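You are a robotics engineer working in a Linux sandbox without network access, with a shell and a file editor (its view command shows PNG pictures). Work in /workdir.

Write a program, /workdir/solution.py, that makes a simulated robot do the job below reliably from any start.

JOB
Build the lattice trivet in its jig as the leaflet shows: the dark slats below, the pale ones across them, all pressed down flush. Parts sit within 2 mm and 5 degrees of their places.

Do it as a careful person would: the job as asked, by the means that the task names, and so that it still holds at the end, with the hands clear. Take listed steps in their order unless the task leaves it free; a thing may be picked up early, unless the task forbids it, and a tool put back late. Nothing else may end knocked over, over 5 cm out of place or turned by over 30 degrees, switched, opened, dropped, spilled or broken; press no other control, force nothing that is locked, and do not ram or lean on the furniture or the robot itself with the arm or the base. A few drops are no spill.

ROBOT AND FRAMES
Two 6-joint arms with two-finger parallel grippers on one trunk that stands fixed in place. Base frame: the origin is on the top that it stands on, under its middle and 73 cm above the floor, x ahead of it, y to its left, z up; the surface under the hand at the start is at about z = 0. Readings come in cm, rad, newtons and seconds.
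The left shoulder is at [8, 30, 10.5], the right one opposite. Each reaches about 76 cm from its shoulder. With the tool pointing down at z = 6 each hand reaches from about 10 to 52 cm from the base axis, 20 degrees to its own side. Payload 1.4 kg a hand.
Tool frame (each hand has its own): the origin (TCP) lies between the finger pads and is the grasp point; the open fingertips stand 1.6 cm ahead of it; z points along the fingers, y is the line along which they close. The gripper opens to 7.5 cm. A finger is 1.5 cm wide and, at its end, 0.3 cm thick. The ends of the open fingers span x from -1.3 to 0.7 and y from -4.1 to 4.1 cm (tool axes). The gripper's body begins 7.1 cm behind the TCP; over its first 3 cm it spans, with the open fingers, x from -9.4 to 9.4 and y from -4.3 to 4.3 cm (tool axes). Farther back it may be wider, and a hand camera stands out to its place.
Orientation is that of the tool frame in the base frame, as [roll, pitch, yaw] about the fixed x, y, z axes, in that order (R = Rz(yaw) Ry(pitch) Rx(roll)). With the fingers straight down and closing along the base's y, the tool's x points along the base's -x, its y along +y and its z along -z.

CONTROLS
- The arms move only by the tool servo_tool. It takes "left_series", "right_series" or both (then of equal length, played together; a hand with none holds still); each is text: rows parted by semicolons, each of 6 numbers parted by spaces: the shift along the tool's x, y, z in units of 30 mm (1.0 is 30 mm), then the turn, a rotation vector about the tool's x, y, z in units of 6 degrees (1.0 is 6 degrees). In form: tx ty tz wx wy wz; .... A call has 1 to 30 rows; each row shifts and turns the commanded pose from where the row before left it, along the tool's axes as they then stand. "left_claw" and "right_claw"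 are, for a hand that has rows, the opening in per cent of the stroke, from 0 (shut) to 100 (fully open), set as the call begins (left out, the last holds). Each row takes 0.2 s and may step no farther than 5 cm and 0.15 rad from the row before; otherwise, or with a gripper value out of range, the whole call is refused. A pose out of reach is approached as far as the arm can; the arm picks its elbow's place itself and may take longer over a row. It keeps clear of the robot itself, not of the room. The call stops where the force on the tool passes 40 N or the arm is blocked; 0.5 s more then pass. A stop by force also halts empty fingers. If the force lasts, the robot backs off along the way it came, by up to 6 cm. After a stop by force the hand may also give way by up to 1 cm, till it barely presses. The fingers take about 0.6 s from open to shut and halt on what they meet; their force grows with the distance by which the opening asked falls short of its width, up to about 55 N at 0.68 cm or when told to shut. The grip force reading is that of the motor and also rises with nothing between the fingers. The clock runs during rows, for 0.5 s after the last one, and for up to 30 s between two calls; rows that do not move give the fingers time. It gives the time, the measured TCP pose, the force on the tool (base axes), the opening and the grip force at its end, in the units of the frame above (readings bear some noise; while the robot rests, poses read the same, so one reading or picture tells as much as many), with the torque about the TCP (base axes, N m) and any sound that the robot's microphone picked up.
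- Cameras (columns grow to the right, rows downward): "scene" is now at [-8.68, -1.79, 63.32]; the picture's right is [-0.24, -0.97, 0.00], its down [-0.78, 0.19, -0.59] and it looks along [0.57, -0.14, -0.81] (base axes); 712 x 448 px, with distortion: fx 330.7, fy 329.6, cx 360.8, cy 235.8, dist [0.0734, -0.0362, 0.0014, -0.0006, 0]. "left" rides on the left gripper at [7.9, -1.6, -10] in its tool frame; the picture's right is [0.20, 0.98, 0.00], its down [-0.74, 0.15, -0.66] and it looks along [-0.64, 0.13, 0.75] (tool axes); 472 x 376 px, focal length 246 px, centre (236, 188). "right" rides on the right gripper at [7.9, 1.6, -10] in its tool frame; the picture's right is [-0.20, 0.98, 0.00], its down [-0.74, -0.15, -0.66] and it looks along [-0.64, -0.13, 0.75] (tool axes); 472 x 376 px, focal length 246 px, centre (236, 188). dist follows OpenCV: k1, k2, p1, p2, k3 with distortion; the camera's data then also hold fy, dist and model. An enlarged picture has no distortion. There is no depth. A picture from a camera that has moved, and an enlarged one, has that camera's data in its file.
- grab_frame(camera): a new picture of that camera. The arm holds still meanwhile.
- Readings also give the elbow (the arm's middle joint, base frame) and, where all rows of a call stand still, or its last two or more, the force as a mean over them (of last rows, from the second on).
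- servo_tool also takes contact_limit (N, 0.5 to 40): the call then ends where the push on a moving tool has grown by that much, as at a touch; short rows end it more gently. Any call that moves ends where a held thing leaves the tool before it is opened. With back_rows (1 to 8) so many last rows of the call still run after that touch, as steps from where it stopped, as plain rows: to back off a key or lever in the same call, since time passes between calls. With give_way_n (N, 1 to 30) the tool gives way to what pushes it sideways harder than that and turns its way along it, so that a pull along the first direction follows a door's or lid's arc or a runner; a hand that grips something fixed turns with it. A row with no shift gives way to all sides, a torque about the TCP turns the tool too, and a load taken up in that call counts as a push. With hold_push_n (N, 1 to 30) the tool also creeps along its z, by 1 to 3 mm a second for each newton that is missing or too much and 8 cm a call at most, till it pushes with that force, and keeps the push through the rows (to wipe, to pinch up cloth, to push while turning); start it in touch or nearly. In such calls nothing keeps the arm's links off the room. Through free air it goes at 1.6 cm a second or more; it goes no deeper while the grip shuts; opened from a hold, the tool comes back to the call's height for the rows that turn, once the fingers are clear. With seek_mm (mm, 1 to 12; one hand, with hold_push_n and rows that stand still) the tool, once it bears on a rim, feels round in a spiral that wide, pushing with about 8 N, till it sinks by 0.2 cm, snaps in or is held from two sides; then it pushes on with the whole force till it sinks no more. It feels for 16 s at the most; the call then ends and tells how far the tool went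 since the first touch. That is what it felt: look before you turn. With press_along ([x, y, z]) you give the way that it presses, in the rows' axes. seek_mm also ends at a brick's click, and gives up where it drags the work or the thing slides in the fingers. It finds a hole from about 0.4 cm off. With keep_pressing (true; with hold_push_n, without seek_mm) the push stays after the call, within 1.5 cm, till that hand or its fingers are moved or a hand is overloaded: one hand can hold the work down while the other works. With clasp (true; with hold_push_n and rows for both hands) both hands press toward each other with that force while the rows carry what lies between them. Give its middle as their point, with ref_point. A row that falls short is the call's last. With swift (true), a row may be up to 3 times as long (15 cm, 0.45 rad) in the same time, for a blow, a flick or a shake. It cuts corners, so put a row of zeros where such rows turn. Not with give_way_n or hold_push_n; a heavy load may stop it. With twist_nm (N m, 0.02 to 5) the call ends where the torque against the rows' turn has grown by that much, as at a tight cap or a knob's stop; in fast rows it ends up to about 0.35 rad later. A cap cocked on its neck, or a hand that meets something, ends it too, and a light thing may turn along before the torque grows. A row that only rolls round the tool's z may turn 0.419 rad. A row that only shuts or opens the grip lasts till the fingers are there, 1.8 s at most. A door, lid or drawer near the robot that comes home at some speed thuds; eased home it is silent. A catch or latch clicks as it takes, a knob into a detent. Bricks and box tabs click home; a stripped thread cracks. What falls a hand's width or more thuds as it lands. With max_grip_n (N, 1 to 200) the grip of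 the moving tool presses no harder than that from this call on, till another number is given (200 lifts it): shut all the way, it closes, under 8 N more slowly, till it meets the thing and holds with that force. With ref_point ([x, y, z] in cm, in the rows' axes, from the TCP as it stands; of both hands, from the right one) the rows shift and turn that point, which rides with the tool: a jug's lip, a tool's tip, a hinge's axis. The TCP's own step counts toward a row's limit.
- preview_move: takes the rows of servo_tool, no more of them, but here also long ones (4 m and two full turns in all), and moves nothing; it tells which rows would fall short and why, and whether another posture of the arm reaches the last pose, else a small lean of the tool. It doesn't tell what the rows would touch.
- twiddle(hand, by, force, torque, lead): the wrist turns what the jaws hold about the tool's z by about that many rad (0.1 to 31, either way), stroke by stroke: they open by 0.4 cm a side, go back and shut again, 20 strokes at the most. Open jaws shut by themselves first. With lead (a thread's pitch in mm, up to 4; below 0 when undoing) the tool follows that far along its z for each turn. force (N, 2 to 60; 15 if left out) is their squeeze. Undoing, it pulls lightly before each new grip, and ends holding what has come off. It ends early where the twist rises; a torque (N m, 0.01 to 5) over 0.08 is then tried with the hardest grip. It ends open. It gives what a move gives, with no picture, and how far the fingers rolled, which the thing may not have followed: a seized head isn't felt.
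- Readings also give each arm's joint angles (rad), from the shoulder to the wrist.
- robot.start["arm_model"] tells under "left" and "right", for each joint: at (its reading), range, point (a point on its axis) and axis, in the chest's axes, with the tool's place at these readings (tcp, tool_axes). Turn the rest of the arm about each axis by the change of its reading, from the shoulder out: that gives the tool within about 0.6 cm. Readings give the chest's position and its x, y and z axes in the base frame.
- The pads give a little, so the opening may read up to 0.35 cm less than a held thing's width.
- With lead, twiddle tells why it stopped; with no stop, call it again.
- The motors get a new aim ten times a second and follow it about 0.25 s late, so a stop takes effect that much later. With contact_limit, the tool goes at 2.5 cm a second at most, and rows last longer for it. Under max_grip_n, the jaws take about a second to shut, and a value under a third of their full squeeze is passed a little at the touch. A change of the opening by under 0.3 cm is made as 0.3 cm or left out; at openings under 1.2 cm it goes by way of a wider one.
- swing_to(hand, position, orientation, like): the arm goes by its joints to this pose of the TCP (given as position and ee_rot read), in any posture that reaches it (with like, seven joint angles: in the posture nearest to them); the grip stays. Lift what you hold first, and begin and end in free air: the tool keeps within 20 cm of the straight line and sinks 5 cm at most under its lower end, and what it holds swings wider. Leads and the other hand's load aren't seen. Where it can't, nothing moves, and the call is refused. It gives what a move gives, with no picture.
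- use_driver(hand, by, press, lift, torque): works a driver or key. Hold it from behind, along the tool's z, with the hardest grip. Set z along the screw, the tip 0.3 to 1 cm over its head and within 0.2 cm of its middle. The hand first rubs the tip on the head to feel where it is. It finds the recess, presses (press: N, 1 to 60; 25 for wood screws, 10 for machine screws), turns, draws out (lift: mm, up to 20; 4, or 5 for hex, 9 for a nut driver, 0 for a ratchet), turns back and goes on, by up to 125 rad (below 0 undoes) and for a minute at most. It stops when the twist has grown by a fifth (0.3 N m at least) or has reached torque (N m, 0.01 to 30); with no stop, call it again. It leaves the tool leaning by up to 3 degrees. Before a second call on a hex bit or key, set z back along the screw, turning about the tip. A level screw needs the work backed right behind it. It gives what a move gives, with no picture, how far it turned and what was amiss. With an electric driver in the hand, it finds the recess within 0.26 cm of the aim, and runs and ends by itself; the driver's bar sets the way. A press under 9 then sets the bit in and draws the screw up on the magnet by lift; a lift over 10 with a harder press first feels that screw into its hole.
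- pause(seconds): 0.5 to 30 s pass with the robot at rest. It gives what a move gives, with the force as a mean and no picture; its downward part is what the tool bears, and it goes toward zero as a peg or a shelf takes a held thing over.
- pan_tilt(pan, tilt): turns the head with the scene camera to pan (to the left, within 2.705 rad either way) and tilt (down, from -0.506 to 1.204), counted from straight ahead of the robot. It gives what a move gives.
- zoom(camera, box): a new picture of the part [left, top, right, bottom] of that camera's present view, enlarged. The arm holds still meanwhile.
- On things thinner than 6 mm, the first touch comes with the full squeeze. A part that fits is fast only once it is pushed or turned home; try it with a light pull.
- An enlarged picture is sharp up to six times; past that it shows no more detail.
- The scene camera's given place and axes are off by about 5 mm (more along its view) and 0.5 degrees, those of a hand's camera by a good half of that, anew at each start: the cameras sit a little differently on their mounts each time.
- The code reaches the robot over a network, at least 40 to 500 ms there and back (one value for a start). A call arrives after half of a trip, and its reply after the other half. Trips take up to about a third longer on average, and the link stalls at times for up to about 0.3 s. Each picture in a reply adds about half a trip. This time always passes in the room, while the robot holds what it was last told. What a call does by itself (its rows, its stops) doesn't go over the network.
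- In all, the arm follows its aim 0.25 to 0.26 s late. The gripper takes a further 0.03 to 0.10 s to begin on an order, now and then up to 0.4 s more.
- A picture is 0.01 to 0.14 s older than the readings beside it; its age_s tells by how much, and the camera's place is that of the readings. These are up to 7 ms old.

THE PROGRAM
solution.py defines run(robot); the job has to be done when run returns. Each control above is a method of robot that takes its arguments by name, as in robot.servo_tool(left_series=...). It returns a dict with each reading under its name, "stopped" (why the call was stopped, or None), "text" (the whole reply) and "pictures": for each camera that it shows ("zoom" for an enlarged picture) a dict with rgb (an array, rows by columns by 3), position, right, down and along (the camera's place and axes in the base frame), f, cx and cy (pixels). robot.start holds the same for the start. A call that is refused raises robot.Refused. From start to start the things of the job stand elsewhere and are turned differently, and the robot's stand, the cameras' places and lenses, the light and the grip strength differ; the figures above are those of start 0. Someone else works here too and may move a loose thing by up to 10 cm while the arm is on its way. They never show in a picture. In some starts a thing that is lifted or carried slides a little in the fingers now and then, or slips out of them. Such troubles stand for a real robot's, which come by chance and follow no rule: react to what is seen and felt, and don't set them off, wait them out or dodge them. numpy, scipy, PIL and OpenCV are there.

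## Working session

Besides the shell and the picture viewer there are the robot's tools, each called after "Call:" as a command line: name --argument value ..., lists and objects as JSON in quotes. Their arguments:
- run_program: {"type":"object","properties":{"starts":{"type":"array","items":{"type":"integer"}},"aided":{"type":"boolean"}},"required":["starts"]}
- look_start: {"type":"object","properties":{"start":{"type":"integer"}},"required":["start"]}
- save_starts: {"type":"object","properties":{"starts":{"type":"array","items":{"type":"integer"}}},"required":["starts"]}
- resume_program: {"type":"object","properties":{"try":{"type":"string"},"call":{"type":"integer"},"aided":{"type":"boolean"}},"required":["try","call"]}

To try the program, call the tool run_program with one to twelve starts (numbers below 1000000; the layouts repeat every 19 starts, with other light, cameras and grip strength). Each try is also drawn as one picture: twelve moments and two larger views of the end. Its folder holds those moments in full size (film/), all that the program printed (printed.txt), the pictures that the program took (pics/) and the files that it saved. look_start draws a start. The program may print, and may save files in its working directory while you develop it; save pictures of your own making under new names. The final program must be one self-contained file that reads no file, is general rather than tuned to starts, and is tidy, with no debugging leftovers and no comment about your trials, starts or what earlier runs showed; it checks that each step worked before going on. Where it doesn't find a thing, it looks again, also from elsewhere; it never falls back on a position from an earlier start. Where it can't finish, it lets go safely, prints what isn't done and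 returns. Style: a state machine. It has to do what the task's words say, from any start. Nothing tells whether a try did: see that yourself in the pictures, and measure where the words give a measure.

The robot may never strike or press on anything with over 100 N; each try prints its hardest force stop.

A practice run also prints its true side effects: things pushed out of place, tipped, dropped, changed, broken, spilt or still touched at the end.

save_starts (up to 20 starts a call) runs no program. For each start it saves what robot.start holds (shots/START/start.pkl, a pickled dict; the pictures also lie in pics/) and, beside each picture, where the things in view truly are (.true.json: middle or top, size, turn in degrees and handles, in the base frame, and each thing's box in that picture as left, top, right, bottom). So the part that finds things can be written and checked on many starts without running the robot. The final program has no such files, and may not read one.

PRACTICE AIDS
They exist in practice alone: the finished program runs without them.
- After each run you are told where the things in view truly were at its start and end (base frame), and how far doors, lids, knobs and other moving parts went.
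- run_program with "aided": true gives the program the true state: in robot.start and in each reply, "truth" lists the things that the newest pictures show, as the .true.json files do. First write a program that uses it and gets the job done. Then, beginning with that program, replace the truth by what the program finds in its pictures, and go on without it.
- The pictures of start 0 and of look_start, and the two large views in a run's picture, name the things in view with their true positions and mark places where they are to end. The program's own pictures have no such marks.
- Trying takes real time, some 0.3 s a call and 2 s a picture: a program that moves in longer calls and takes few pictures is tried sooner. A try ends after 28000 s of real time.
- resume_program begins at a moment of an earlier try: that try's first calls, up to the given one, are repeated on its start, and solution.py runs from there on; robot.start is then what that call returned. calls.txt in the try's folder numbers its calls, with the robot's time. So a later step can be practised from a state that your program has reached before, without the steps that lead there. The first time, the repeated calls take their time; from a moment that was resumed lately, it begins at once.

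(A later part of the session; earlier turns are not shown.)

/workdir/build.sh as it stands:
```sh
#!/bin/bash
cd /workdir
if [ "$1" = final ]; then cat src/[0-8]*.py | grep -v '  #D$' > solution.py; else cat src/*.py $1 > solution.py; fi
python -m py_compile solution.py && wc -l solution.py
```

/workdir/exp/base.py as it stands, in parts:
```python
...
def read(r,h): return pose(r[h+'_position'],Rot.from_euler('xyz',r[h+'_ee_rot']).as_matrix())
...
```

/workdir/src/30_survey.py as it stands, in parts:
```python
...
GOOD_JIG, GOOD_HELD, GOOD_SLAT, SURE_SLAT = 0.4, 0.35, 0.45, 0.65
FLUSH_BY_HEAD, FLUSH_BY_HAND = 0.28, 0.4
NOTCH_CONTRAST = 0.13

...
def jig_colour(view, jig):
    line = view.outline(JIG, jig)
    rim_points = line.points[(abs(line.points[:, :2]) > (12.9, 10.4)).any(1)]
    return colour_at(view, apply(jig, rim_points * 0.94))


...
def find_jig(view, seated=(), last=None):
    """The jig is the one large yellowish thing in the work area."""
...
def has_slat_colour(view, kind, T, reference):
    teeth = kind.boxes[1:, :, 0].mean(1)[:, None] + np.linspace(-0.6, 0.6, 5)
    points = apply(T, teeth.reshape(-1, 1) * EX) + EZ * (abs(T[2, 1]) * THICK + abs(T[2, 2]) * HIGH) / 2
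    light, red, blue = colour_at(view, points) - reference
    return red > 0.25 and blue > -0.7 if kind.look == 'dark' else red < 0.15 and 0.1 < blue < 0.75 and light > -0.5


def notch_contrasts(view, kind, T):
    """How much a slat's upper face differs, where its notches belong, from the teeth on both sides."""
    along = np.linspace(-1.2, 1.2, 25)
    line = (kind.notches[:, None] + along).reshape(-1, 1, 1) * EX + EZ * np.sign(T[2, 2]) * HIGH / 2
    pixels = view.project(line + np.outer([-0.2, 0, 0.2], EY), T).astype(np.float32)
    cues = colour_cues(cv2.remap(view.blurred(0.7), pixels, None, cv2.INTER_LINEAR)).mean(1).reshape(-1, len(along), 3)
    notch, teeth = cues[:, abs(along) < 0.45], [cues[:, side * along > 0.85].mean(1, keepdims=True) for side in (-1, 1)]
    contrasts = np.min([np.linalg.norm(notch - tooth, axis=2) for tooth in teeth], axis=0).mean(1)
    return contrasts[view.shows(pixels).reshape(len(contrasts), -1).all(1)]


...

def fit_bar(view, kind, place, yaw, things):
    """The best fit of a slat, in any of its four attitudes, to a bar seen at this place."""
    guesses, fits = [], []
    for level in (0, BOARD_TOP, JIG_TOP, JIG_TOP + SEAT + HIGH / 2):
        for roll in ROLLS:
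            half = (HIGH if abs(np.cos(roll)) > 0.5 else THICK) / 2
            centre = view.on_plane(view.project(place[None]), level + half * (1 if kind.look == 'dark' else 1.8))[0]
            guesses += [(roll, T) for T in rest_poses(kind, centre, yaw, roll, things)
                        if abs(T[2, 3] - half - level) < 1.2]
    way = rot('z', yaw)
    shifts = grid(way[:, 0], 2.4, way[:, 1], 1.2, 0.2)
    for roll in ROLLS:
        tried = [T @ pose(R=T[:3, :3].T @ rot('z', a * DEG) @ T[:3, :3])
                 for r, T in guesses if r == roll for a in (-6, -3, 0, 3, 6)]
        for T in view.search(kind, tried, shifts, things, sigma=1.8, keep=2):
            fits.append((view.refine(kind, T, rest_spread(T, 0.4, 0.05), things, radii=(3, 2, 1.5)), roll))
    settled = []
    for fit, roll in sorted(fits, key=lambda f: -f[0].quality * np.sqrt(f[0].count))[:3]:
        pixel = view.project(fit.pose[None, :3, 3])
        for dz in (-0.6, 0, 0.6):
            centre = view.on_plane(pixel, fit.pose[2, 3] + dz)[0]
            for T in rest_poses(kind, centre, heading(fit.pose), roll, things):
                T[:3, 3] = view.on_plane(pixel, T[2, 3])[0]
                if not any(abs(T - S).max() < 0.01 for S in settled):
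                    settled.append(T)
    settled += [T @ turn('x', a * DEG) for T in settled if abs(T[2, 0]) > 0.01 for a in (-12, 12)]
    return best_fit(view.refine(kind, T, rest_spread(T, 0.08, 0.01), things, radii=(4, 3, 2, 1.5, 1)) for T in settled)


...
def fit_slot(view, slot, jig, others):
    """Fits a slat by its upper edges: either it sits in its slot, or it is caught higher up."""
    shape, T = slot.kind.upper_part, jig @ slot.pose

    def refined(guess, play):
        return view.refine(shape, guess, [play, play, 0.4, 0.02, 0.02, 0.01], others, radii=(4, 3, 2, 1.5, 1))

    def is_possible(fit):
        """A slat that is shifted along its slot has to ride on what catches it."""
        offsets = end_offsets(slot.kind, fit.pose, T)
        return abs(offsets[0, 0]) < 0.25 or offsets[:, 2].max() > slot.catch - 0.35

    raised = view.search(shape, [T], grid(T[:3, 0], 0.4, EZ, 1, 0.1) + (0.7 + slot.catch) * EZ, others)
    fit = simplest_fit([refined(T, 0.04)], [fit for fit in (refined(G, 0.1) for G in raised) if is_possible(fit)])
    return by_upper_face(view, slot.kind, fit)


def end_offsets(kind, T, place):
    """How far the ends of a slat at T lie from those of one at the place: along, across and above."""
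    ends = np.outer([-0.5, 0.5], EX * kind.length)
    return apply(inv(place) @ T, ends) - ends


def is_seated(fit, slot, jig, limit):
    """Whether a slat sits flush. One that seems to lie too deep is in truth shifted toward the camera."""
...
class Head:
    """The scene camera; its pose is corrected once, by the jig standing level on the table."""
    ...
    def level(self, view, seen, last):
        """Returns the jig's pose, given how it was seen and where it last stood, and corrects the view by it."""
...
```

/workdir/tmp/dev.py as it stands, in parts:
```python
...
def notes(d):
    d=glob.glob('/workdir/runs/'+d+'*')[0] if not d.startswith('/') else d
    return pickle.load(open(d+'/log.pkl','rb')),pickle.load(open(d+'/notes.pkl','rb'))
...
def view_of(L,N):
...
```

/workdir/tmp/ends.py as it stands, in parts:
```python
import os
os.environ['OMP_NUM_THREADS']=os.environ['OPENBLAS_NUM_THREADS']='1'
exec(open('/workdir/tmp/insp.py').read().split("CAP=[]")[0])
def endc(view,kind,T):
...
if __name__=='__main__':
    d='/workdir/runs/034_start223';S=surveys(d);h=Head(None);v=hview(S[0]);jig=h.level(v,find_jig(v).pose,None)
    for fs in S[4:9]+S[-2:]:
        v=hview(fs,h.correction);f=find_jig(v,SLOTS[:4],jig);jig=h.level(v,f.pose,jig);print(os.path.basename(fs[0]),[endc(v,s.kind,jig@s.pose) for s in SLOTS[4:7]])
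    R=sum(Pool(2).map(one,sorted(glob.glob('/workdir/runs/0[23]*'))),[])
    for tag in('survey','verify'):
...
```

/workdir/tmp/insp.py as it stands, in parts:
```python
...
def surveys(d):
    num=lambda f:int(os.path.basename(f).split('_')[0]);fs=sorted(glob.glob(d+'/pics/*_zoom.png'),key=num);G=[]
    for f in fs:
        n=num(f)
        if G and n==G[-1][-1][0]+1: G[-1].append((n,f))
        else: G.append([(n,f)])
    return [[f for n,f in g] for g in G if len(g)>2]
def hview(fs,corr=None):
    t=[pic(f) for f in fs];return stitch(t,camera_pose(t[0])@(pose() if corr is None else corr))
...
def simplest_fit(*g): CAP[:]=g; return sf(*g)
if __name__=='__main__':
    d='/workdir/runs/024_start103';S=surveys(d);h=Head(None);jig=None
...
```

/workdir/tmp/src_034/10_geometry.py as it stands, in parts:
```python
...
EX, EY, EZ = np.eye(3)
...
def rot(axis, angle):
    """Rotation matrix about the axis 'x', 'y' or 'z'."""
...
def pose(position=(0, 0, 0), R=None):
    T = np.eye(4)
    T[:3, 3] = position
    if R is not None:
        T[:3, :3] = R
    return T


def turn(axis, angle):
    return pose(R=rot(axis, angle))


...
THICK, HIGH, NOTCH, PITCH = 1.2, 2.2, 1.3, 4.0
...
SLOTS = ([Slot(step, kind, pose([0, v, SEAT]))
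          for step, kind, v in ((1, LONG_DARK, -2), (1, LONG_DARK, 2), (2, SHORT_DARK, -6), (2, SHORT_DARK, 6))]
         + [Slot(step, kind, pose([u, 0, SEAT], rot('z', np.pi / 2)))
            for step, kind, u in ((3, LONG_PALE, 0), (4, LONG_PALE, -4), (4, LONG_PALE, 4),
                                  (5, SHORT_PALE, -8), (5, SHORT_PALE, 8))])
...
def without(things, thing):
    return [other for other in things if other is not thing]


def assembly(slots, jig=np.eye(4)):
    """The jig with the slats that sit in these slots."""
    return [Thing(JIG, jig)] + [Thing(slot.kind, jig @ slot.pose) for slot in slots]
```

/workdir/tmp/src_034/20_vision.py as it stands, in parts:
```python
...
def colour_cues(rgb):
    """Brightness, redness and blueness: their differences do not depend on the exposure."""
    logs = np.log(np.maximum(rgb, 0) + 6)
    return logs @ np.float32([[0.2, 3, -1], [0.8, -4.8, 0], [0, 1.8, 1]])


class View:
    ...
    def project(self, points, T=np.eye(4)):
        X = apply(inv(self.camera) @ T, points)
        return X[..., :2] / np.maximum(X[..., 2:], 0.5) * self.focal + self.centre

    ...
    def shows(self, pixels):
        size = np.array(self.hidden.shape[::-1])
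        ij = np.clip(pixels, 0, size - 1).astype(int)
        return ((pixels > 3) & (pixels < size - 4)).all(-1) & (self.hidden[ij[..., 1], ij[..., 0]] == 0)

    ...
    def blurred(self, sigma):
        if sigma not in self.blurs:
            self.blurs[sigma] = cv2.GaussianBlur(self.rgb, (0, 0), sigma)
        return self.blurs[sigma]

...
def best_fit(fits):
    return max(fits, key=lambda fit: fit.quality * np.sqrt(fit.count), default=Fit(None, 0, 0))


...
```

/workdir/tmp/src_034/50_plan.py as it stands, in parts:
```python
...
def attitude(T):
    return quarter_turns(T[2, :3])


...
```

```bash
cd /workdir; sed -n '/^18[0-9] /p' runs/030_start129/debug.txt | cut -c1-200; python - <<'E'
p='src/30_survey.py';s=open(p).read()
a=s.index('def notch_contrasts');b=s.index('def fit_bar(')
s=s[:a]+'''def face_colours(view, T, along):
    """The colour cues at these places along the upper face of a slat on edge; NaN where they are not shown."""
    line = along.reshape(-1, 1, 1) * EX + EZ * np.sign(T[2, 2]) * HIGH / 2
    pixels = view.project(line + np.outer([-0.2, 0, 0.2], EY), T).astype(np.float32)
    cues = colour_cues(cv2.remap(view.blurred(0.7), pixels, None, cv2.INTER_LINEAR)).mean(1)
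    return np.where(view.shows(pixels).all(1)[:, None], cues, np.nan).reshape(*along.shape, 3)


def by_upper_face(view, kind, fit):
    """A slat on edge may have the same outline either way up: this turns the fit over if its upper face says so."""
    if fit.quality < GOOD_SLAT or abs(fit.pose[2, 2]) < 0.9:
        return fit
    along = np.linspace(-1.2, 1.2, 25)
    cues = face_colours(view, fit.pose, kind.notches[:, None] + along)
    notch, teeth = cues[:, abs(along) < 0.45], [cues[:, side * along > 0.85].mean(1, keepdims=True) for side in (-1, 1)]
    contrasts = np.min([np.linalg.norm(notch - tooth, axis=2) for tooth in teeth], axis=0).mean(1)
    notched = contrasts[np.isfinite(contrasts)] > LEAST_CONTRAST
    expected = (kind.look == 'dark') == (fit.pose[2, 2] > 0)
    contradicted = len(notched) > 1 and (notched != expected).mean() > 0.6
    return fit._replace(pose=fit.pose @ turn('x', np.pi)) if contradicted else fit


def runs_on(view, kind, T):
    """Whether the picture lacks a border at one of the ends of a slat's upper face."""
    cues = face_colours(view, T, np.outer([-1, 1], kind.length / 2 + np.array([-0.5, -0.35, 0.3, 0.45])))
    return (np.linalg.norm(cues[:, :2].mean(1) - cues[:, 2:].mean(1), axis=1) < LEAST_CONTRAST).any()


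'''+s[b:]
s=s.replace('NOTCH_CONTRAST = 0.13','LEAST_CONTRAST = 0.13')
s=s.replace('''    """Fits a slat by its upper edges: either it sits in its slot, or it is caught higher up."""''','''    """Fits a slat by its upper edges: either it sits in its slot, or it is caught higher up, if only at one end."""''')
s=s.replace('''    return by_upper_face(view, slot.kind, fit)
''','''    if slot.kind.look == 'pale' and runs_on(view, slot.kind, fit.pose):
        slope = slot.catch / (slot.kind.length - 2)
        fit = best_fit(refined(T @ pose(EZ * slot.catch / 2, rot('y', a)), 0.1) for a in (-slope, slope))
    return by_upper_face(view, slot.kind, fit)
''')
open(p,'w').write(s)
E
cat > tmp/reg35.py <<'E'
import os
os.environ['OMP_NUM_THREADS']=os.environ['OPENBLAS_NUM_THREADS']='1'
exec(open('/workdir/tmp/insp.py').read().split("CAP=[]")[0])
NEW=(by_upper_face,runs_on);OLD=(lambda v,k,f:f,lambda *a:False)
def both(v,s,jig,others,lim):
    global by_upper_face,runs_on
    out=[]
    for by_upper_face,runs_on in(OLD,NEW):
        f=fit_slot(v,s,jig,others);there=f.quality>GOOD_SLAT and (lim>.3 or bool(has_slat_colour(v,s.kind,f.pose,jig_colour(v,jig))))
        out.append(((there,there and bool(is_seated(f,s,jig,lim)),there and attitude(f.pose)),round(f.quality,2),end_offsets(s.kind,f.pose,jig@s.pose)[:,2]))
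    return out
def one(d):
    try: L,NN=notes(d)
    except Exception: return []
    R=[]
    for N in NN:
        tag=N['tag'].split()[0];S=[SLOTS[i] for i in N['seated']]
        if tag=='survey':
            v=view_of(L,N);jig=N['jig'];E=[s for s in SLOTS if s not in S]
            for s in [s for s in S if s.kind.look=='pale' or len(S)<5]+[s for s in E if s.step==E[0].step]:
                R.append((tag,d[-12:],N['n'],SLOTS.index(s),both(v,s,jig,assembly(without(S,s),jig),.28)))
        if tag=='verify':
            v=view_of(L,N);t=T_(N['things'])[0]
            J=[M for M in NN if M['n']==N['n'] and M['tag'].startswith('jig')][-1];jig=T_(J['things'])[0].pose
            s=min([s for s in SLOTS if s.kind is t.shape],key=lambda s:np.linalg.norm((jig@s.pose-t.pose)[:3,3]))
            R.append((tag,d[-12:],N['n'],SLOTS.index(s),both(v,s,jig,assembly(S,jig),.4)))
    return R
if __name__=='__main__':
    d='/workdir/runs/034_start223';S=surveys(d);h=Head(None);v=hview(S[0]);jig=h.level(v,find_jig(v).pose,None)
    for fs in S[3:9]:
        v=hview(fs,h.correction);f=find_jig(v,SLOTS[:4],jig);jig=h.level(v,f.pose,jig);print(os.path.basename(fs[0]))
        for s in ([SLOTS[2]] if '294' in fs[0] else SLOTS[4:7]): print('   ',both(v,s,jig,assembly(without(list(SLOTS[:4]),s),jig),.28))
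    R=sum(Pool(2).map(one,sorted(glob.glob('/workdir/runs/0[23]*'))),[]);print(len(R))
    for r in R:
        if r[4][0][0]!=r[4][1][0]: print(r)
E
time python tmp/reg35.py
```

```text
180    pressed [ 0.48 -0.23 -0.19  0.47 -0.2   0.27] [0.9 0.9 6.1]
181 held q 0.66/36 [-0.21  0.01  0.04 -0.03  0.    0.18]
181 jig q 0.58/451 [ 0.34  0.09 -0.11  0.16 -0.25 -0.16]
181    ERR [ 0.12 -0.01 -0.05  0.12  0.11  0.43] lead [-0.1   1.79  0.74  2.28  0.07  0.07] F [0.9 0.9 6.1]
184 > verify t 349 cpu 49
186 jig q 0.58/652 [ 0.13  0.08  0.01  0.2  -0.04 -0.17]
186 verify 4 q 0.74 [-0.   -0.09  0.19 -0.01  0.14  0.37]
186 TROUBLE the long pale slat does not sit flush
186 > choose t 351 cpu 49
186 > survey t 351 cpu 49
294_zoom.png
    [((True, True, 0), np.float64(0.46), array([-0.  , -0.02])), ((True, False, 2), np.float64(0.46), array([-0.  , -0.02]))]
334_zoom.png
    [((True, True, 0), np.float64(0.8), array([-0.  ,  0.01])), ((True, False, 0), np.float64(0.83), array([1.25, 0.05]))]
    [((np.False_, np.False_, np.False_), np.float64(0.14), array([0.17, 0.06])), ((np.False_, np.False_, np.False_), np.float64(0.14), array([0.17, 0.06]))]
    [((np.False_, np.False_, np.False_), np.float64(0.18), array([0.18, 0.12])), ((np.False_, np.False_, np.False_), np.float64(0.18), array([0.18, 0.12]))]
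384_zoom.png
    [((True, True, 0), np.float64(0.78), array([0.02, 0.04])), ((True, False, 0), np.float64(0.84), array([ 1.29, -0.16]))]
    [((True, True, 0), np.float64(0.77), array([0.16, 0.07])), ((True, False, 0), np.float64(0.81), array([ 1.31, -0.14]))]
    [((np.False_, np.False_, np.False_), np.float64(0.18), array([0.19, 0.13])), ((np.False_, np.False_, np.False_), np.float64(0.18), array([0.19, 0.13]))]
435_zoom.png
    [((True, True, 0), np.float64(0.77), array([0.16, 0.07])), ((True, False, 0), np.float64(0.82), array([ 1.31, -0.15]))]
    [((True, False, 0), np.float64(0.76), array([0.37, 0.11])), ((True, False, 0), np.float64(0.8), array([ 1.31, -0.16]))]
    [((True, True, 0), np.float64(0.79), array([0.05, 0.09])), ((True, False, 0), np.float64(0.85), array([ 1.32, -0.11]))]
452_zoom.png
    [((True, True, 0), np.float64(0.88), array([0.07, 0.06])), ((True, False, 0), np.float64(0.94), array([ 1.32, -0.15]))]
    [((True, True, 0), np.float64(0.79), array([0.05, 0.07])), ((True, False, 0), np.float64(0.84), array([ 1.29, -0.14]))]
    [((True, False, 0), np.float64(0.78), array([0.31, 0.14])), ((True, False, 0), np.float64(0.84), array([ 1.33, -0.12]))]
559_zoom.png
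    [((True, True, 0), np.float64(0.81), array([0.07, 0.04])), ((True, False, 0), np.float64(0.85), array([ 1.29, -0.17]))]
    [((True, False, 0), np.float64(0.79), array([0.29, 0.06])), ((True, False, 0), np.float64(0.82), array([ 1.29, -0.2 ]))]
    [((True, True, 0), np.float64(0.81), array([0.05, 0.03])), ((True, False, 0), np.float64(0.84), array([1.28, 0.08]))]
1485
real	3m46.367s
user	5m6.029s
sys	0m10.980s
```

```bash
cd /workdir; ./build.sh final; awk 'length>120' solution.py; grep -n "dbg\|Rec(\|open(\|pickle" solution.py; diff tmp/solution_034.py solution.py; cp solution.py tmp/solution_035.py; rm -rf tmp/src_035; cp -r src tmp/src_035
```

```text
1836 solution.py
403a404
> LEAST_CONTRAST = 0.13
571a573,600
> def face_colours(view, T, along):
>     """The colour cues at these places along the upper face of a slat on edge; NaN where they are not shown."""
>     line = along.reshape(-1, 1, 1) * EX + EZ * np.sign(T[2, 2]) * HIGH / 2
>     pixels = view.project(line + np.outer([-0.2, 0, 0.2], EY), T).astype(np.float32)
>     cues = colour_cues(cv2.remap(view.blurred(0.7), pixels, None, cv2.INTER_LINEAR)).mean(1)
>     return np.where(view.shows(pixels).all(1)[:, None], cues, np.nan).reshape(*along.shape, 3)
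> 
> 
> def by_upper_face(view, kind, fit):
>     """A slat on edge may have the same outline either way up: this turns the fit over if its upper face says so."""
>     if fit.quality < GOOD_SLAT or abs(fit.pose[2, 2]) < 0.9:
>         return fit
>     along = np.linspace(-1.2, 1.2, 25)
>     cues = face_colours(view, fit.pose, kind.notches[:, None] + along)
>     notch, teeth = cues[:, abs(along) < 0.45], [cues[:, side * along > 0.85].mean(1, keepdims=True) for side in (-1, 1)]
>     contrasts = np.min([np.linalg.norm(notch - tooth, axis=2) for tooth in teeth], axis=0).mean(1)
>     notched = contrasts[np.isfinite(contrasts)] > LEAST_CONTRAST
>     expected = (kind.look == 'dark') == (fit.pose[2, 2] > 0)
>     contradicted = len(notched) > 1 and (notched != expected).mean() > 0.6
>     return fit._replace(pose=fit.pose @ turn('x', np.pi)) if contradicted else fit
> 
> 
> def runs_on(view, kind, T):
>     """Whether the picture lacks a border at one of the ends of a slat's upper face."""
>     cues = face_colours(view, T, np.outer([-1, 1], kind.length / 2 + np.array([-0.5, -0.35, 0.3, 0.45])))
>     return (np.linalg.norm(cues[:, :2].mean(1) - cues[:, 2:].mean(1), axis=1) < LEAST_CONTRAST).any()
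> 
> 
630c659
<             fit = fit_bar(view, kind, place, yaw, things)
---
>             fit = by_upper_face(view, kind, fit_bar(view, kind, place, yaw, things))
680c709
<     """Fits a slat by its upper edges: either it sits in its slot, or it is caught higher up."""
---
>     """Fits a slat by its upper edges: either it sits in its slot, or it is caught higher up, if only at one end."""
692c721,725
<     return simplest_fit([refined(T, 0.04)], [fit for fit in (refined(G, 0.1) for G in raised) if is_possible(fit)])
---
>     fit = simplest_fit([refined(T, 0.04)], [fit for fit in (refined(G, 0.1) for G in raised) if is_possible(fit)])
>     if slot.kind.look == 'pale' and runs_on(view, slot.kind, fit.pose):
>         slope = slot.catch / (slot.kind.length - 2)
>         fit = best_fit(refined(T @ pose(EZ * slot.catch / 2, rot('y', a)), 0.1) for a in (-slope, slope))
>     return by_upper_face(view, slot.kind, fit)
703c736
<     if fit.quality < GOOD_SLAT:
---
>     if fit.quality < GOOD_SLAT or fit.pose[2, 2] < 0:
```

Call:
run_program --starts '[224,225,226,227,228,229,230,231,232,233,242,243]'

```text
start 224: the program ran to its end; ended at 696 s after 347 calls; force stops 0; side effects: none; picture: runs/035_start224/film.png
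truly, at the start (base frame, cm): trivet jig middle [37.6, 10.8, 2.0], turned -5.0 degrees; long walnut slat middle [36.4, 50.8, 1.9], turned 146.0 degrees; long walnut slat middle [30.7, 26.4, 2.0], turned 9.0 degrees; short walnut slat middle [28.8, 36.6, 2.0], turned 176.0 degrees; short walnut slat middle [43.7, 34.0, 2.0], turned -8.0 degrees; long maple slat middle [39.0, -9.9, 1.8], turned -150.0 degrees; long maple slat middle [34.5, -23.5, 2.0], turned 1.0 degrees; long maple slat middle [33.7, -28.3, 2.0], turned 0.0 degrees; short maple slat middle [32.9, -18.7, 2.0], turned -1.0 degrees; short maple slat middle [38.1, -36.6, 1.9], turned 82.0 degrees; dark slat board middle [35.1, 37.5, 0.5], turned -88.0 degrees; pale slat board middle [34.5, -23.5, 0.5], turned -90.0 degrees; trivet leaflet middle [62.7, 8.1, 13.3], turned -90.0 degrees; orange featherboard middle [33.4, 66.0, 0.7], turned 1.0 degrees
truly, at the end (base frame, cm): trivet jig middle [37.6, 10.8, 2.0], turned -5.0 degrees; long walnut slat middle [37.4, 8.8, 4.5], turned 175.0 degrees; long walnut slat middle [37.7, 12.8, 4.5], turned -5.0 degrees; short walnut slat middle [38.1, 16.8, 4.5], turned 175.0 degrees; short walnut slat middle [37.0, 4.8, 4.5], turned -5.0 degrees; long maple slat middle [37.5, 10.8, 4.5], turned 85.0 degrees; long maple slat middle [33.6, 11.2, 4.5], turned 85.0 degrees; long maple slat middle [41.5, 10.5, 4.5], turned 85.0 degrees; short maple slat middle [29.6, 11.5, 4.5], turned 85.0 degrees; short maple slat middle [45.5, 10.2, 4.5], turned -95.0 degrees; orange featherboard middle [33.4, 66.0, 0.7], turned 1.0 degrees; new featherboard middle [33.4, 75.5, 0.7], turned -4.0 degrees; dark slat board middle [35.1, 37.5, 0.5], turned -88.0 degrees
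Setback: the long pale slat is not where it was.
The trivet is built.

start 225: the program ran to its end; ended at 609 s after 336 calls; force stops 0; side effects: none; picture: runs/035_start225/film.png
truly, at the start (base frame, cm): trivet jig middle [31.6, -5.8, 2.0], turned -15.0 degrees; long walnut slat middle [44.1, 21.9, 2.0], turned 176.0 degrees; long walnut slat middle [33.9, 13.5, 0.6], turned 172.0 degrees; short walnut slat middle [46.6, 35.8, 2.0], turned -27.0 degrees; short walnut slat middle [44.9, 29.1, 2.0], turned 177.0 degrees; long maple slat middle [39.1, -24.2, 2.0], turned 1.0 degrees; long maple slat middle [33.7, -33.9, 2.0], turned -178.0 degrees; long maple slat middle [37.1, -38.5, 2.0], turned -1.0 degrees; short maple slat middle [39.8, -29.3, 2.0], turned 17.0 degrees; short maple slat middle [44.6, -43.5, 2.0], turned -157.0 degrees; dark slat board middle [38.5, 28.9, 0.5], turned -89.0 degrees; pale slat board middle [38.1, -33.8, 0.5], turned -91.0 degrees; orange featherboard middle [38.4, 56.0, 0.7], turned 1.0 degrees; trivet leaflet middle [66.6, -11.0, 13.3], turned -93.0 degrees; new featherboard middle [38.4, 65.5, 0.7], turned -4.0 degrees
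truly, at the end (base frame, cm): trivet jig middle [31.6, -5.8, 2.0], turned -15.0 degrees; long walnut slat middle [32.1, -3.9, 4.5], turned 165.0 degrees; long walnut slat middle [31.1, -7.7, 4.5], turned -15.0 degrees; short walnut slat middle [30.0, -11.6, 4.5], turned -15.0 degrees; short walnut slat middle [33.1, 0.0, 4.5], turned 165.0 degrees; long maple slat middle [35.4, -6.9, 4.5], turned 75.0 degrees; long maple slat middle [31.6, -5.8, 4.5], turned -105.0 degrees; long maple slat middle [27.7, -4.8, 4.5], turned 75.0 degrees; short maple slat middle [23.9, -3.8, 4.5], turned 75.0 degrees; short maple slat middle [39.3, -7.9, 4.5], turned -105.0 degrees; orange featherboard middle [38.4, 56.0, 0.7], turned 1.0 degrees; new featherboard middle [38.4, 65.5, 0.7], turned -4.0 degrees
The trivet is built.

start 226: the program ran to its end; ended at 726 s after 392 calls; force stops 0; side effects: none; picture: runs/035_start226/film.png
truly, at the start (base frame, cm): trivet jig middle [40.0, 12.0, 2.0], turned -90.0 degrees; long walnut slat middle [48.0, 55.1, 2.0], turned -123.0 degrees; long walnut slat middle [44.8, 32.7, 2.0], turned -3.0 degrees; short walnut slat middle [37.7, 41.7, 2.0], turned 178.0 degrees; long maple slat middle [34.3, -5.1, 0.6], turned 176.0 degrees; long maple slat middle [47.2, -18.4, 2.0], turned 1.0 degrees; long maple slat middle [39.6, -24.7, 2.0], turned 3.0 degrees; short maple slat middle [38.3, -15.2, 2.0], turned 2.0 degrees; short maple slat middle [41.4, -27.5, 2.0], turned 180.0 degrees; pale slat board middle [40.1, -19.9, 0.5], turned -87.0 degrees; dark slat board middle [39.5, 42.5, 0.5], turned -90.0 degrees; trivet leaflet middle [68.0, 10.2, 13.3], turned -90.0 degrees; orange featherboard middle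 [38.4, 71.0, 0.7], turned 1.0 degrees
truly, at the end (base frame, cm): trivet jig middle [40.0, 12.0, 2.0], turned -90.0 degrees; long walnut slat middle [42.0, 12.0, 4.5], turned 90.0 degrees; long walnut slat middle [38.0, 12.0, 4.5], turned -90.0 degrees; short walnut slat middle [34.0, 12.0, 4.5], turned 90.0 degrees; short walnut slat middle [46.0, 12.0, 4.5], turned 90.0 degrees; long maple slat middle [40.0, 16.1, 4.5], turned 0.0 degrees; long maple slat middle [40.0, 12.1, 4.5], turned 0.0 degrees; long maple slat middle [40.0, 8.1, 4.5], turned 0.0 degrees; short maple slat middle [39.9, 20.0, 4.5], turned 180.0 degrees; short maple slat middle [40.0, 4.0, 4.5], turned 180.0 degrees; orange featherboard middle [38.4, 71.0, 0.7], turned 1.0 degrees; new featherboard middle [38.4, 80.5, 0.7], turned -4.0 degrees
The trivet is built.

start 227: the program ran to its end; ended at 789 s after 424 calls; force stops 0; side effects: none; picture: runs/035_start227/film.png
truly, at the start (base frame, cm): trivet jig middle [31.1, 12.2, 2.0], turned -116.0 degrees; long walnut slat middle [27.5, 45.5, 2.0], turned -2.0 degrees; long walnut slat middle [28.5, 33.8, 2.0], turned 0.0 degrees; short walnut slat middle [36.7, 39.2, 2.0], turned 165.0 degrees; short walnut slat middle [33.5, 54.7, 2.0], turned -171.0 degrees; long maple slat middle [30.3, -8.9, 2.0], turned 2.0 degrees; long maple slat middle [25.4, -13.3, 2.0], turned -172.0 degrees; long maple slat middle [22.2, -22.9, 2.0], turned 174.0 degrees; short maple slat middle [38.7, -22.7, 2.0], turned 18.0 degrees; short maple slat middle [27.1, -28.1, 2.0], turned -2.0 degrees; pale slat board middle [29.5, -18.5, 0.5], turned -90.0 degrees; dark slat board middle [29.5, 42.5, 0.5], turned -90.0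 degrees; trivet leaflet middle [57.5, 12.0, 13.3], turned -90.0 degrees; orange featherboard middle [28.4, 71.0, 0.7], turned 1.0 degrees
truly, at the end (base frame, cm): trivet jig middle [31.1, 12.2, 2.0], turned -116.0 degrees; long walnut slat middle [32.9, 11.3, 4.5], turned 64.0 degrees; long walnut slat middle [29.3, 13.1, 4.5], turned -116.0 degrees; short walnut slat middle [25.8, 14.9, 4.5], turned 64.0 degrees; short walnut slat middle [36.5, 9.5, 4.5], turned 64.0 degrees; long maple slat middle [31.1, 12.2, 4.5], turned -26.0 degrees; long maple slat middle [29.3, 8.6, 4.5], turned 154.0 degrees; long maple slat middle [32.9, 15.8, 4.5], turned -26.0 degrees; short maple slat middle [34.6, 19.3, 4.5], turned -26.0 degrees; short maple slat middle [27.6, 5.0, 4.5], turned -26.0 degrees; orange featherboard middle [28.4, 71.0, 0.7], turned 1.0 degrees; dark slat board middle [29.5, 42.5, 0.5], turned -90.0 degrees; new featherboard middle [28.4, 80.5, 0.7], turned -4.0 degrees
Setback: the long dark slat is not where it was.
Setback: the left arm was stopped (stopped in row 4 (left hand): the held thing left the tool; the commanded pose is now the measured one).
The trivet is built.

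start 228: the program ran to its end; ended at 877 s after 460 calls; force stops 0; side effects: none; picture: runs/035_start228/film.png
truly, at the start (base frame, cm): trivet jig middle [42.2, -8.3, 2.0], turned 83.0 degrees; long walnut slat middle [36.0, 27.0, 2.0], turned -9.0 degrees; long walnut slat middle [37.2, 13.4, 2.0], turned 168.0 degrees; short walnut slat middle [38.5, 21.3, 2.0], turned -23.0 degrees; short walnut slat middle [44.1, 33.9, 2.0], turned 144.0 degrees; long maple slat middle [33.2, -22.8, 1.1], turned 173.0 degrees; long maple slat middle [40.1, -38.6, 2.0], turned 1.0 degrees; long maple slat middle [47.1, -44.2, 2.0], turned 0.0 degrees; short maple slat middle [38.5, -33.8, 2.0], turned -1.0 degrees; short maple slat middle [42.0, -52.2, 1.8], turned -152.0 degrees; dark slat board middle [37.6, 23.8, 0.5], turned -97.0 degrees; pale slat board middle [40.1, -38.6, 0.5], turned -90.0 degrees; orange featherboard middle [38.4, 51.0, 0.7], turned 1.0 degrees; new featherboard middle [38.4, 60.5, 0.7], turned -4.0 degrees; trivet leaflet middle [67.3, -7.4, 13.3], turned -90.0 degrees; black star knob middle [28.5, 70.5, 1.4], turned 90.0 degrees
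truly, at the end (base frame, cm): trivet jig middle [42.2, -8.3, 2.0], turned 83.0 degrees; long walnut slat middle [44.2, -8.6, 4.5], turned 83.0 degrees; long walnut slat middle [40.2, -8.1, 4.5], turned 83.0 degrees; short walnut slat middle [36.3, -7.6, 4.5], turned -97.0 degrees; short walnut slat middle [48.2, -9.1, 4.5], turned 83.0 degrees; long maple slat middle [42.7, -4.4, 4.5], turned -7.0 degrees; long maple slat middle [42.2, -8.3, 4.5], turned -7.0 degrees; long maple slat middle [41.7, -12.3, 4.5], turned -7.0 degrees; short maple slat middle [41.2, -16.3, 4.5], turned -7.0 degrees; short maple slat middle [43.2, -0.4, 4.5], turned 173.0 degrees; black star knob middle [28.5, 70.5, 1.4], turned 90.0 degrees; new featherboard middle [38.4, 60.5, 0.7], turned -4.0 degrees; orange featherboard middle [38.4, 51.0, 0.7], turned 1.0 degrees
Setback: the long dark slat does not sit flush.
The trivet is built.

start 229: the program ran to its end; ended at 869 s after 395 calls; force stops 0; side effects: none; picture: runs/035_start229/film.png
truly, at the start (base frame, cm): trivet jig middle [35.0, 2.0, 2.0], turned -90.0 degrees; long walnut slat middle [44.1, 34.5, 2.0], turned -85.0 degrees; long walnut slat middle [26.9, 17.0, 0.6], turned 1.0 degrees; short walnut slat middle [31.3, 29.7, 2.0], turned -11.0 degrees; short walnut slat middle [26.9, 41.4, 2.0], turned 131.0 degrees; long maple slat middle [39.1, -15.7, 2.0], turned -164.0 degrees; long maple slat middle [33.0, -26.6, 2.0], turned -2.0 degrees; long maple slat middle [31.9, -31.3, 2.0], turned -3.0 degrees; short maple slat middle [31.6, -21.7, 2.0], turned -4.0 degrees; short maple slat middle [30.4, -40.2, 0.6], turned 176.0 degrees; dark slat board middle [33.2, 33.2, 0.5], turned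 -80.0 degrees; pale slat board middle [33.0, -26.6, 0.5], turned -93.0 degrees; orange featherboard middle [33.4, 61.0, 0.7], turned 1.0 degrees; trivet leaflet middle [62.5, 2.0, 13.3], turned -90.0 degrees; new featherboard middle [33.4, 70.5, 0.7], turned -4.0 degrees
truly, at the end (base frame, cm): trivet jig middle [35.0, 2.0, 2.0], turned -90.0 degrees; long walnut slat middle [33.0, 2.0, 4.5], turned 90.0 degrees; long walnut slat middle [37.0, 2.0, 4.5], turned 90.0 degrees; short walnut slat middle [29.0, 2.0, 4.5], turned -90.0 degrees; short walnut slat middle [41.0, 2.0, 4.5], turned 90.0 degrees; long maple slat middle [35.0, 6.0, 4.5], turned -180.0 degrees; long maple slat middle [34.9, -2.0, 4.5], turned 0.0 degrees; long maple slat middle [34.9, 2.0, 4.5], turned 0.0 degrees; short maple slat middle [35.0, -6.0, 4.5], turned 0.0 degrees; short maple slat middle [34.9, 10.0, 4.5], turned 0.0 degrees; orange featherboard middle [33.4, 61.0, 0.7], turned 1.0 degrees; new featherboard middle [33.4, 70.5, 0.7], turned -4.0 degrees; dark slat board middle [33.2, 33.2, 0.5], turned -80.0 degrees
The trivet is built.

start 230: the program ran to its end; ended at 792 s after 405 calls; force stops 0; side effects: none; picture: runs/035_start230/film.png
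truly, at the start (base frame, cm): trivet jig middle [35.5, 11.3, 2.0], turned -76.0 degrees; long walnut slat middle [40.6, 46.8, 2.0], turned 11.0 degrees; long walnut slat middle [37.2, 33.7, 2.0], turned -7.0 degrees; short walnut slat middle [39.2, 37.0, 2.0], turned 166.0 degrees; short walnut slat middle [36.2, 56.9, 0.6], turned -6.0 degrees; long maple slat middle [40.3, -9.5, 2.0], turned 0.0 degrees; long maple slat middle [39.1, -19.1, 2.0], turned -1.0 degrees; long maple slat middle [38.2, -23.9, 2.0], turned -2.0 degrees; short maple slat middle [37.7, -14.2, 2.0], turned -3.0 degrees; short maple slat middle [36.7, -32.1, 1.9], turned -140.0 degrees; pale slat board middle [39.1, -19.1, 0.5], turned -92.0 degrees; dark slat board middle [39.2, 42.2, 0.5], turned -97.0 degrees; trivet leaflet middle [67.5, 12.0, 13.3], turned -90.0 degrees; orange featherboard middle [38.4, 71.0, 0.7], turned 1.0 degrees
truly, at the end (base frame, cm): trivet jig middle [35.5, 11.3, 2.0], turned -76.0 degrees; long walnut slat middle [37.4, 11.8, 4.5], turned -76.0 degrees; long walnut slat middle [33.5, 10.9, 4.5], turned -76.0 degrees; short walnut slat middle [29.6, 9.9, 4.5], turned 104.0 degrees; short walnut slat middle [41.3, 12.8, 4.5], turned 104.0 degrees; long maple slat middle [34.5, 15.2, 4.5], turned 14.0 degrees; long maple slat middle [36.4, 7.5, 4.5], turned 14.0 degrees; long maple slat middle [35.5, 11.3, 4.5], turned 14.0 degrees; short maple slat middle [37.4, 3.6, 4.5], turned 14.0 degrees; short maple slat middle [33.5, 19.1, 4.5], turned 14.0 degrees; orange featherboard middle [38.4, 71.0, 0.7], turned 1.0 degrees; new featherboard middle [38.4, 80.5, 0.7], turned -4.0 degrees; dark slat board middle [39.2, 42.2, 0.5], turned -97.0 degrees
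Setback: the long pale slat does not go into its slot.
The trivet is built.

start 231: the program ran to its end; ended at 800 s after 387 calls; force stops 0; side effects: none; picture: runs/035_start231/film.png
truly, at the start (base frame, cm): trivet jig middle [34.5, -7.1, 2.0], turned 92.0 degrees; long walnut slat middle [32.9, 24.9, 2.0], turned 1.0 degrees; long walnut slat middle [32.3, 19.6, 2.0], turned -169.0 degrees; short walnut slat middle [45.0, 33.1, 2.0], turned -88.0 degrees; short walnut slat middle [33.9, 30.5, 2.0], turned -16.0 degrees; long maple slat middle [40.7, -26.6, 2.0], turned 1.0 degrees; long maple slat middle [39.7, -36.2, 2.0], turned 0.0 degrees; long maple slat middle [33.8, -41.1, 2.0], turned 0.0 degrees; short maple slat middle [38.2, -31.4, 2.0], turned -2.0 degrees; short maple slat middle [40.5, -49.0, 2.0], turned -85.0 degrees; pale slat board middle [39.7, -36.2, 0.5], turned -91.0 degrees; dark slat board middle [35.1, 22.0, 0.5], turned -87.0 degrees; orange featherboard middle [38.4, 51.0, 0.7], turned 1.0 degrees; new featherboard middle [38.4, 60.5, 0.7], turned -4.0 degrees; trivet leaflet middle [66.7, -6.0, 13.3], turned -90.0 degrees
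truly, at the end (base frame, cm): trivet jig middle [40.5, -6.8, 2.0], turned 92.0 degrees; long walnut slat middle [38.5, -6.9, 4.5], turned -88.0 degrees; long walnut slat middle [42.5, -6.8, 4.5], turned 92.0 degrees; short walnut slat middle [46.5, -6.7, 4.5], turned 92.0 degrees; short walnut slat middle [34.5, -7.1, 4.5], turned -88.0 degrees; long maple slat middle [40.3, -2.9, 4.5], turned 2.0 degrees; long maple slat middle [40.6, -10.9, 4.5], turned 2.0 degrees; long maple slat middle [40.4, -6.9, 4.5], turned 2.0 degrees; short maple slat middle [40.7, -14.9, 4.5], turned 1.0 degrees; short maple slat middle [40.2, 1.1, 4.5], turned 2.0 degrees; black star knob middle [28.5, 70.5, 1.4], turned 90.0 degrees; new featherboard middle [38.4, 60.5, 0.7], turned -4.0 degrees; orange featherboard middle [38.4, 51.0, 0.7], turned 1.0 degrees; pale slat board middle [39.7, -36.2, 0.5], turned -91.0 degrees
Setback: the long dark slat does not sit flush.
The trivet is built.

start 232: the program ran to its end; ended at 627 s after 314 calls; force stops 0; side effects: none; picture: runs/035_start232/film.png
truly, at the start (base frame, cm): trivet jig middle [38.0, 4.1, 2.0], turned -90.0 degrees; long walnut slat middle [36.7, 36.3, 2.0], turned -2.0 degrees; long walnut slat middle [47.1, 26.7, 2.0], turned -4.0 degrees; short walnut slat middle [32.3, 26.8, 2.0], turned -104.0 degrees; short walnut slat middle [47.7, 30.6, 2.0], turned 2.0 degrees; long maple slat middle [38.3, -16.8, 2.0], turned 6.0 degrees; long maple slat middle [38.1, -27.7, 2.0], turned -1.0 degrees; long maple slat middle [37.2, -32.4, 2.0], turned -2.0 degrees; short maple slat middle [38.0, -23.1, 2.0], turned -3.0 degrees; short maple slat middle [32.9, -39.2, 2.0], turned -151.0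 degrees; dark slat board middle [38.6, 33.3, 0.5], turned -90.0 degrees; pale slat board middle [38.1, -27.7, 0.5], turned -92.0 degrees; orange featherboard middle [38.4, 61.0, 0.7], turned 1.0 degrees; trivet leaflet middle [66.0, 1.2, 13.3], turned -92.0 degrees; new featherboard middle [38.4, 70.5, 0.7], turned -4.0 degrees
truly, at the end (base frame, cm): trivet jig middle [38.0, 4.1, 2.0], turned -90.0 degrees; long walnut slat middle [36.0, 4.1, 4.5], turned -90.0 degrees; long walnut slat middle [40.0, 4.0, 4.5], turned -90.0 degrees; short walnut slat middle [32.0, 4.1, 4.5], turned -90.0 degrees; short walnut slat middle [44.0, 4.0, 4.5], turned -90.0 degrees; long maple slat middle [38.0, 8.1, 4.5], turned 0.0 degrees; long maple slat middle [37.9, 0.1, 4.5], turned 0.0 degrees; long maple slat middle [38.0, 4.1, 4.5], turned 0.0 degrees; short maple slat middle [38.0, 12.1, 4.5], turned 0.0 degrees; short maple slat middle [37.9, -4.0, 4.5], turned 180.0 degrees; orange featherboard middle [38.4, 61.0, 0.7], turned 1.0 degrees; new featherboard middle [38.4, 70.5, 0.7], turned -4.0 degrees
The trivet is built.

start 233: the program ran to its end; ended at 607 s after 350 calls; force stops 0; side effects: none; picture: runs/035_start233/film.png
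truly, at the start (base frame, cm): trivet jig middle [40.0, -3.0, 2.0], turned -90.0 degrees; long walnut slat middle [35.8, 29.5, 2.0], turned 179.0 degrees; long walnut slat middle [36.0, 16.8, 2.0], turned -162.0 degrees; short walnut slat middle [49.2, 30.0, 2.0], turned 97.0 degrees; short walnut slat middle [39.1, 34.2, 2.0], turned 170.0 degrees; long maple slat middle [41.3, -22.7, 2.0], turned 1.0 degrees; long maple slat middle [40.4, -32.3, 2.0], turned 0.0 degrees; long maple slat middle [39.5, -37.1, 2.0], turned -1.0 degrees; short maple slat middle [36.1, -27.6, 2.0], turned -168.0 degrees; short maple slat middle [42.9, -44.0, 2.0], turned -165.0 degrees; dark slat board middle [38.7, 28.8, 0.5], turned -88.0 degrees; pale slat board middle [40.4, -32.3, 0.5], turned -91.0 degrees; orange featherboard middle [38.4, 56.0, 0.7], turned 1.0 degrees; new featherboard middle [38.4, 65.5, 0.7], turned -4.0 degrees; trivet leaflet middle [68.2, -3.6, 13.3], turned -90.0 degrees
truly, at the end (base frame, cm): trivet jig middle [40.0, -3.0, 2.0], turned -90.0 degrees; long walnut slat middle [38.0, -3.1, 4.5], turned 90.0 degrees; long walnut slat middle [42.0, -3.1, 4.5], turned 90.0 degrees; short walnut slat middle [46.0, -3.0, 4.5], turned 90.0 degrees; short walnut slat middle [34.0, -3.0, 4.5], turned 90.0 degrees; long maple slat middle [39.9, 0.9, 4.5], turned 0.0 degrees; long maple slat middle [39.9, -3.1, 4.5], turned 0.0 degrees; long maple slat middle [39.9, -7.1, 4.5], turned 0.0 degrees; short maple slat middle [39.9, -11.1, 4.5], turned 180.0 degrees; short maple slat middle [40.0, 5.0, 4.5], turned 180.0 degrees; orange featherboard middle [38.4, 56.0, 0.7], turned 1.0 degrees; new featherboard middle [38.4, 65.5, 0.7], turned -4.0 degrees
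The trivet is built.

start 242: the program ran to its end; ended at 643 s after 398 calls; force stops 0; side effects: none; picture: runs/035_start242/film.png
truly, at the start (base frame, cm): trivet jig middle [40.0, -3.0, 2.0], turned -90.0 degrees; long walnut slat middle [36.8, 30.6, 2.0], turned -1.0 degrees; long walnut slat middle [38.1, 18.9, 2.0], turned 1.0 degrees; short walnut slat middle [38.9, 24.7, 2.0], turned 3.0 degrees; short walnut slat middle [33.1, 38.2, 2.0], turned -137.0 degrees; long maple slat middle [34.8, -19.8, 1.7], turned -177.0 degrees; long maple slat middle [36.0, -34.2, 2.0], turned -10.0 degrees; long maple slat middle [34.5, -42.5, 2.0], turned 172.0 degrees; short maple slat middle [48.4, -25.0, 2.0], turned 27.0 degrees; short maple slat middle [32.5, -45.5, 2.0], turned -14.0 degrees; dark slat board middle [38.9, 27.7, 0.5], turned -89.0 degrees; pale slat board middle [36.0, -34.2, 0.5], turned -101.0 degrees; orange featherboard middle [38.4, 56.0, 0.7], turned 1.0 degrees; trivet leaflet middle [67.3, -3.9, 13.3], turned -90.0 degrees; new featherboard middle [38.4, 65.5, 0.7], turned -4.0 degrees
truly, at the end (base frame, cm): trivet jig middle [40.0, -3.0, 2.0], turned -90.0 degrees; long walnut slat middle [38.0, -3.1, 4.5], turned -90.0 degrees; long walnut slat middle [42.0, -3.1, 4.5], turned -90.0 degrees; short walnut slat middle [46.0, -3.0, 4.5], turned -90.0 degrees; short walnut slat middle [34.0, -3.0, 4.5], turned 90.0 degrees; long maple slat middle [39.9, 0.9, 4.5], turned -180.0 degrees; long maple slat middle [39.9, -3.1, 4.5], turned 0.0 degrees; long maple slat middle [39.9, -7.1, 4.5], turned -180.0 degrees; short maple slat middle [39.9, 4.9, 4.5], turned 0.0 degrees; short maple slat middle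 [39.9, -11.1, 4.5], turned 0.0 degrees; orange featherboard middle [38.4, 56.0, 0.7], turned 1.0 degrees; new featherboard middle [38.4, 65.5, 0.7], turned -4.0 degrees; pale slat board middle [36.0, -34.2, 0.5], turned -101.0 degrees
Setback: the long dark slat does not sit flush.
Setback: the short dark slat is not where it was.
The trivet is built.

start 243: the program ran to its end; ended at 718 s after 332 calls; force stops 0; side effects: none; picture: runs/035_start243/film.png
truly, at the start (base frame, cm): trivet jig middle [37.6, 10.8, 2.0], turned -5.0 degrees; long walnut slat middle [36.4, 50.8, 1.9], turned 146.0 degrees; long walnut slat middle [30.7, 26.4, 2.0], turned 9.0 degrees; short walnut slat middle [28.8, 36.6, 2.0], turned 176.0 degrees; short walnut slat middle [43.7, 34.0, 2.0], turned -8.0 degrees; long maple slat middle [39.0, -9.9, 1.8], turned -150.0 degrees; long maple slat middle [34.5, -23.5, 2.0], turned 1.0 degrees; long maple slat middle [33.7, -28.3, 2.0], turned 0.0 degrees; short maple slat middle [32.9, -18.7, 2.0], turned -1.0 degrees; short maple slat middle [38.1, -36.6, 1.9], turned 82.0 degrees; dark slat board middle [35.1, 37.5, 0.5], turned -88.0 degrees; pale slat board middle [34.5, -23.5, 0.5], turned -90.0 degrees; trivet leaflet middle [62.7, 8.1, 13.3], turned -90.0 degrees; orange featherboard middle [33.4, 66.0, 0.7], turned 1.0 degrees
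truly, at the end (base frame, cm): trivet jig middle [31.6, 9.8, 2.0], turned -7.0 degrees; long walnut slat middle [31.4, 7.8, 4.5], turned 174.0 degrees; long walnut slat middle [31.8, 11.8, 4.5], turned -6.0 degrees; short walnut slat middle [32.3, 15.7, 4.5], turned 173.0 degrees; short walnut slat middle [30.9, 3.8, 4.5], turned -7.0 degrees; long maple slat middle [35.6, 9.3, 4.5], turned -96.0 degrees; long maple slat middle [27.6, 10.2, 4.5], turned 84.0 degrees; long maple slat middle [31.6, 9.8, 4.5], turned 84.0 degrees; short maple slat middle [23.6, 10.7, 4.5], turned 84.0 degrees; short maple slat middle [39.5, 8.9, 4.5], turned -97.0 degrees; orange featherboard middle [33.4, 66.0, 0.7], turned 1.0 degrees; new featherboard middle [33.4, 75.5, 0.7], turned -4.0 degrees; dark slat board middle [35.1, 37.5, 0.5], turned -88.0 degrees
Setback: the left hand does not see the jig where it was.
The trivet is built.
```

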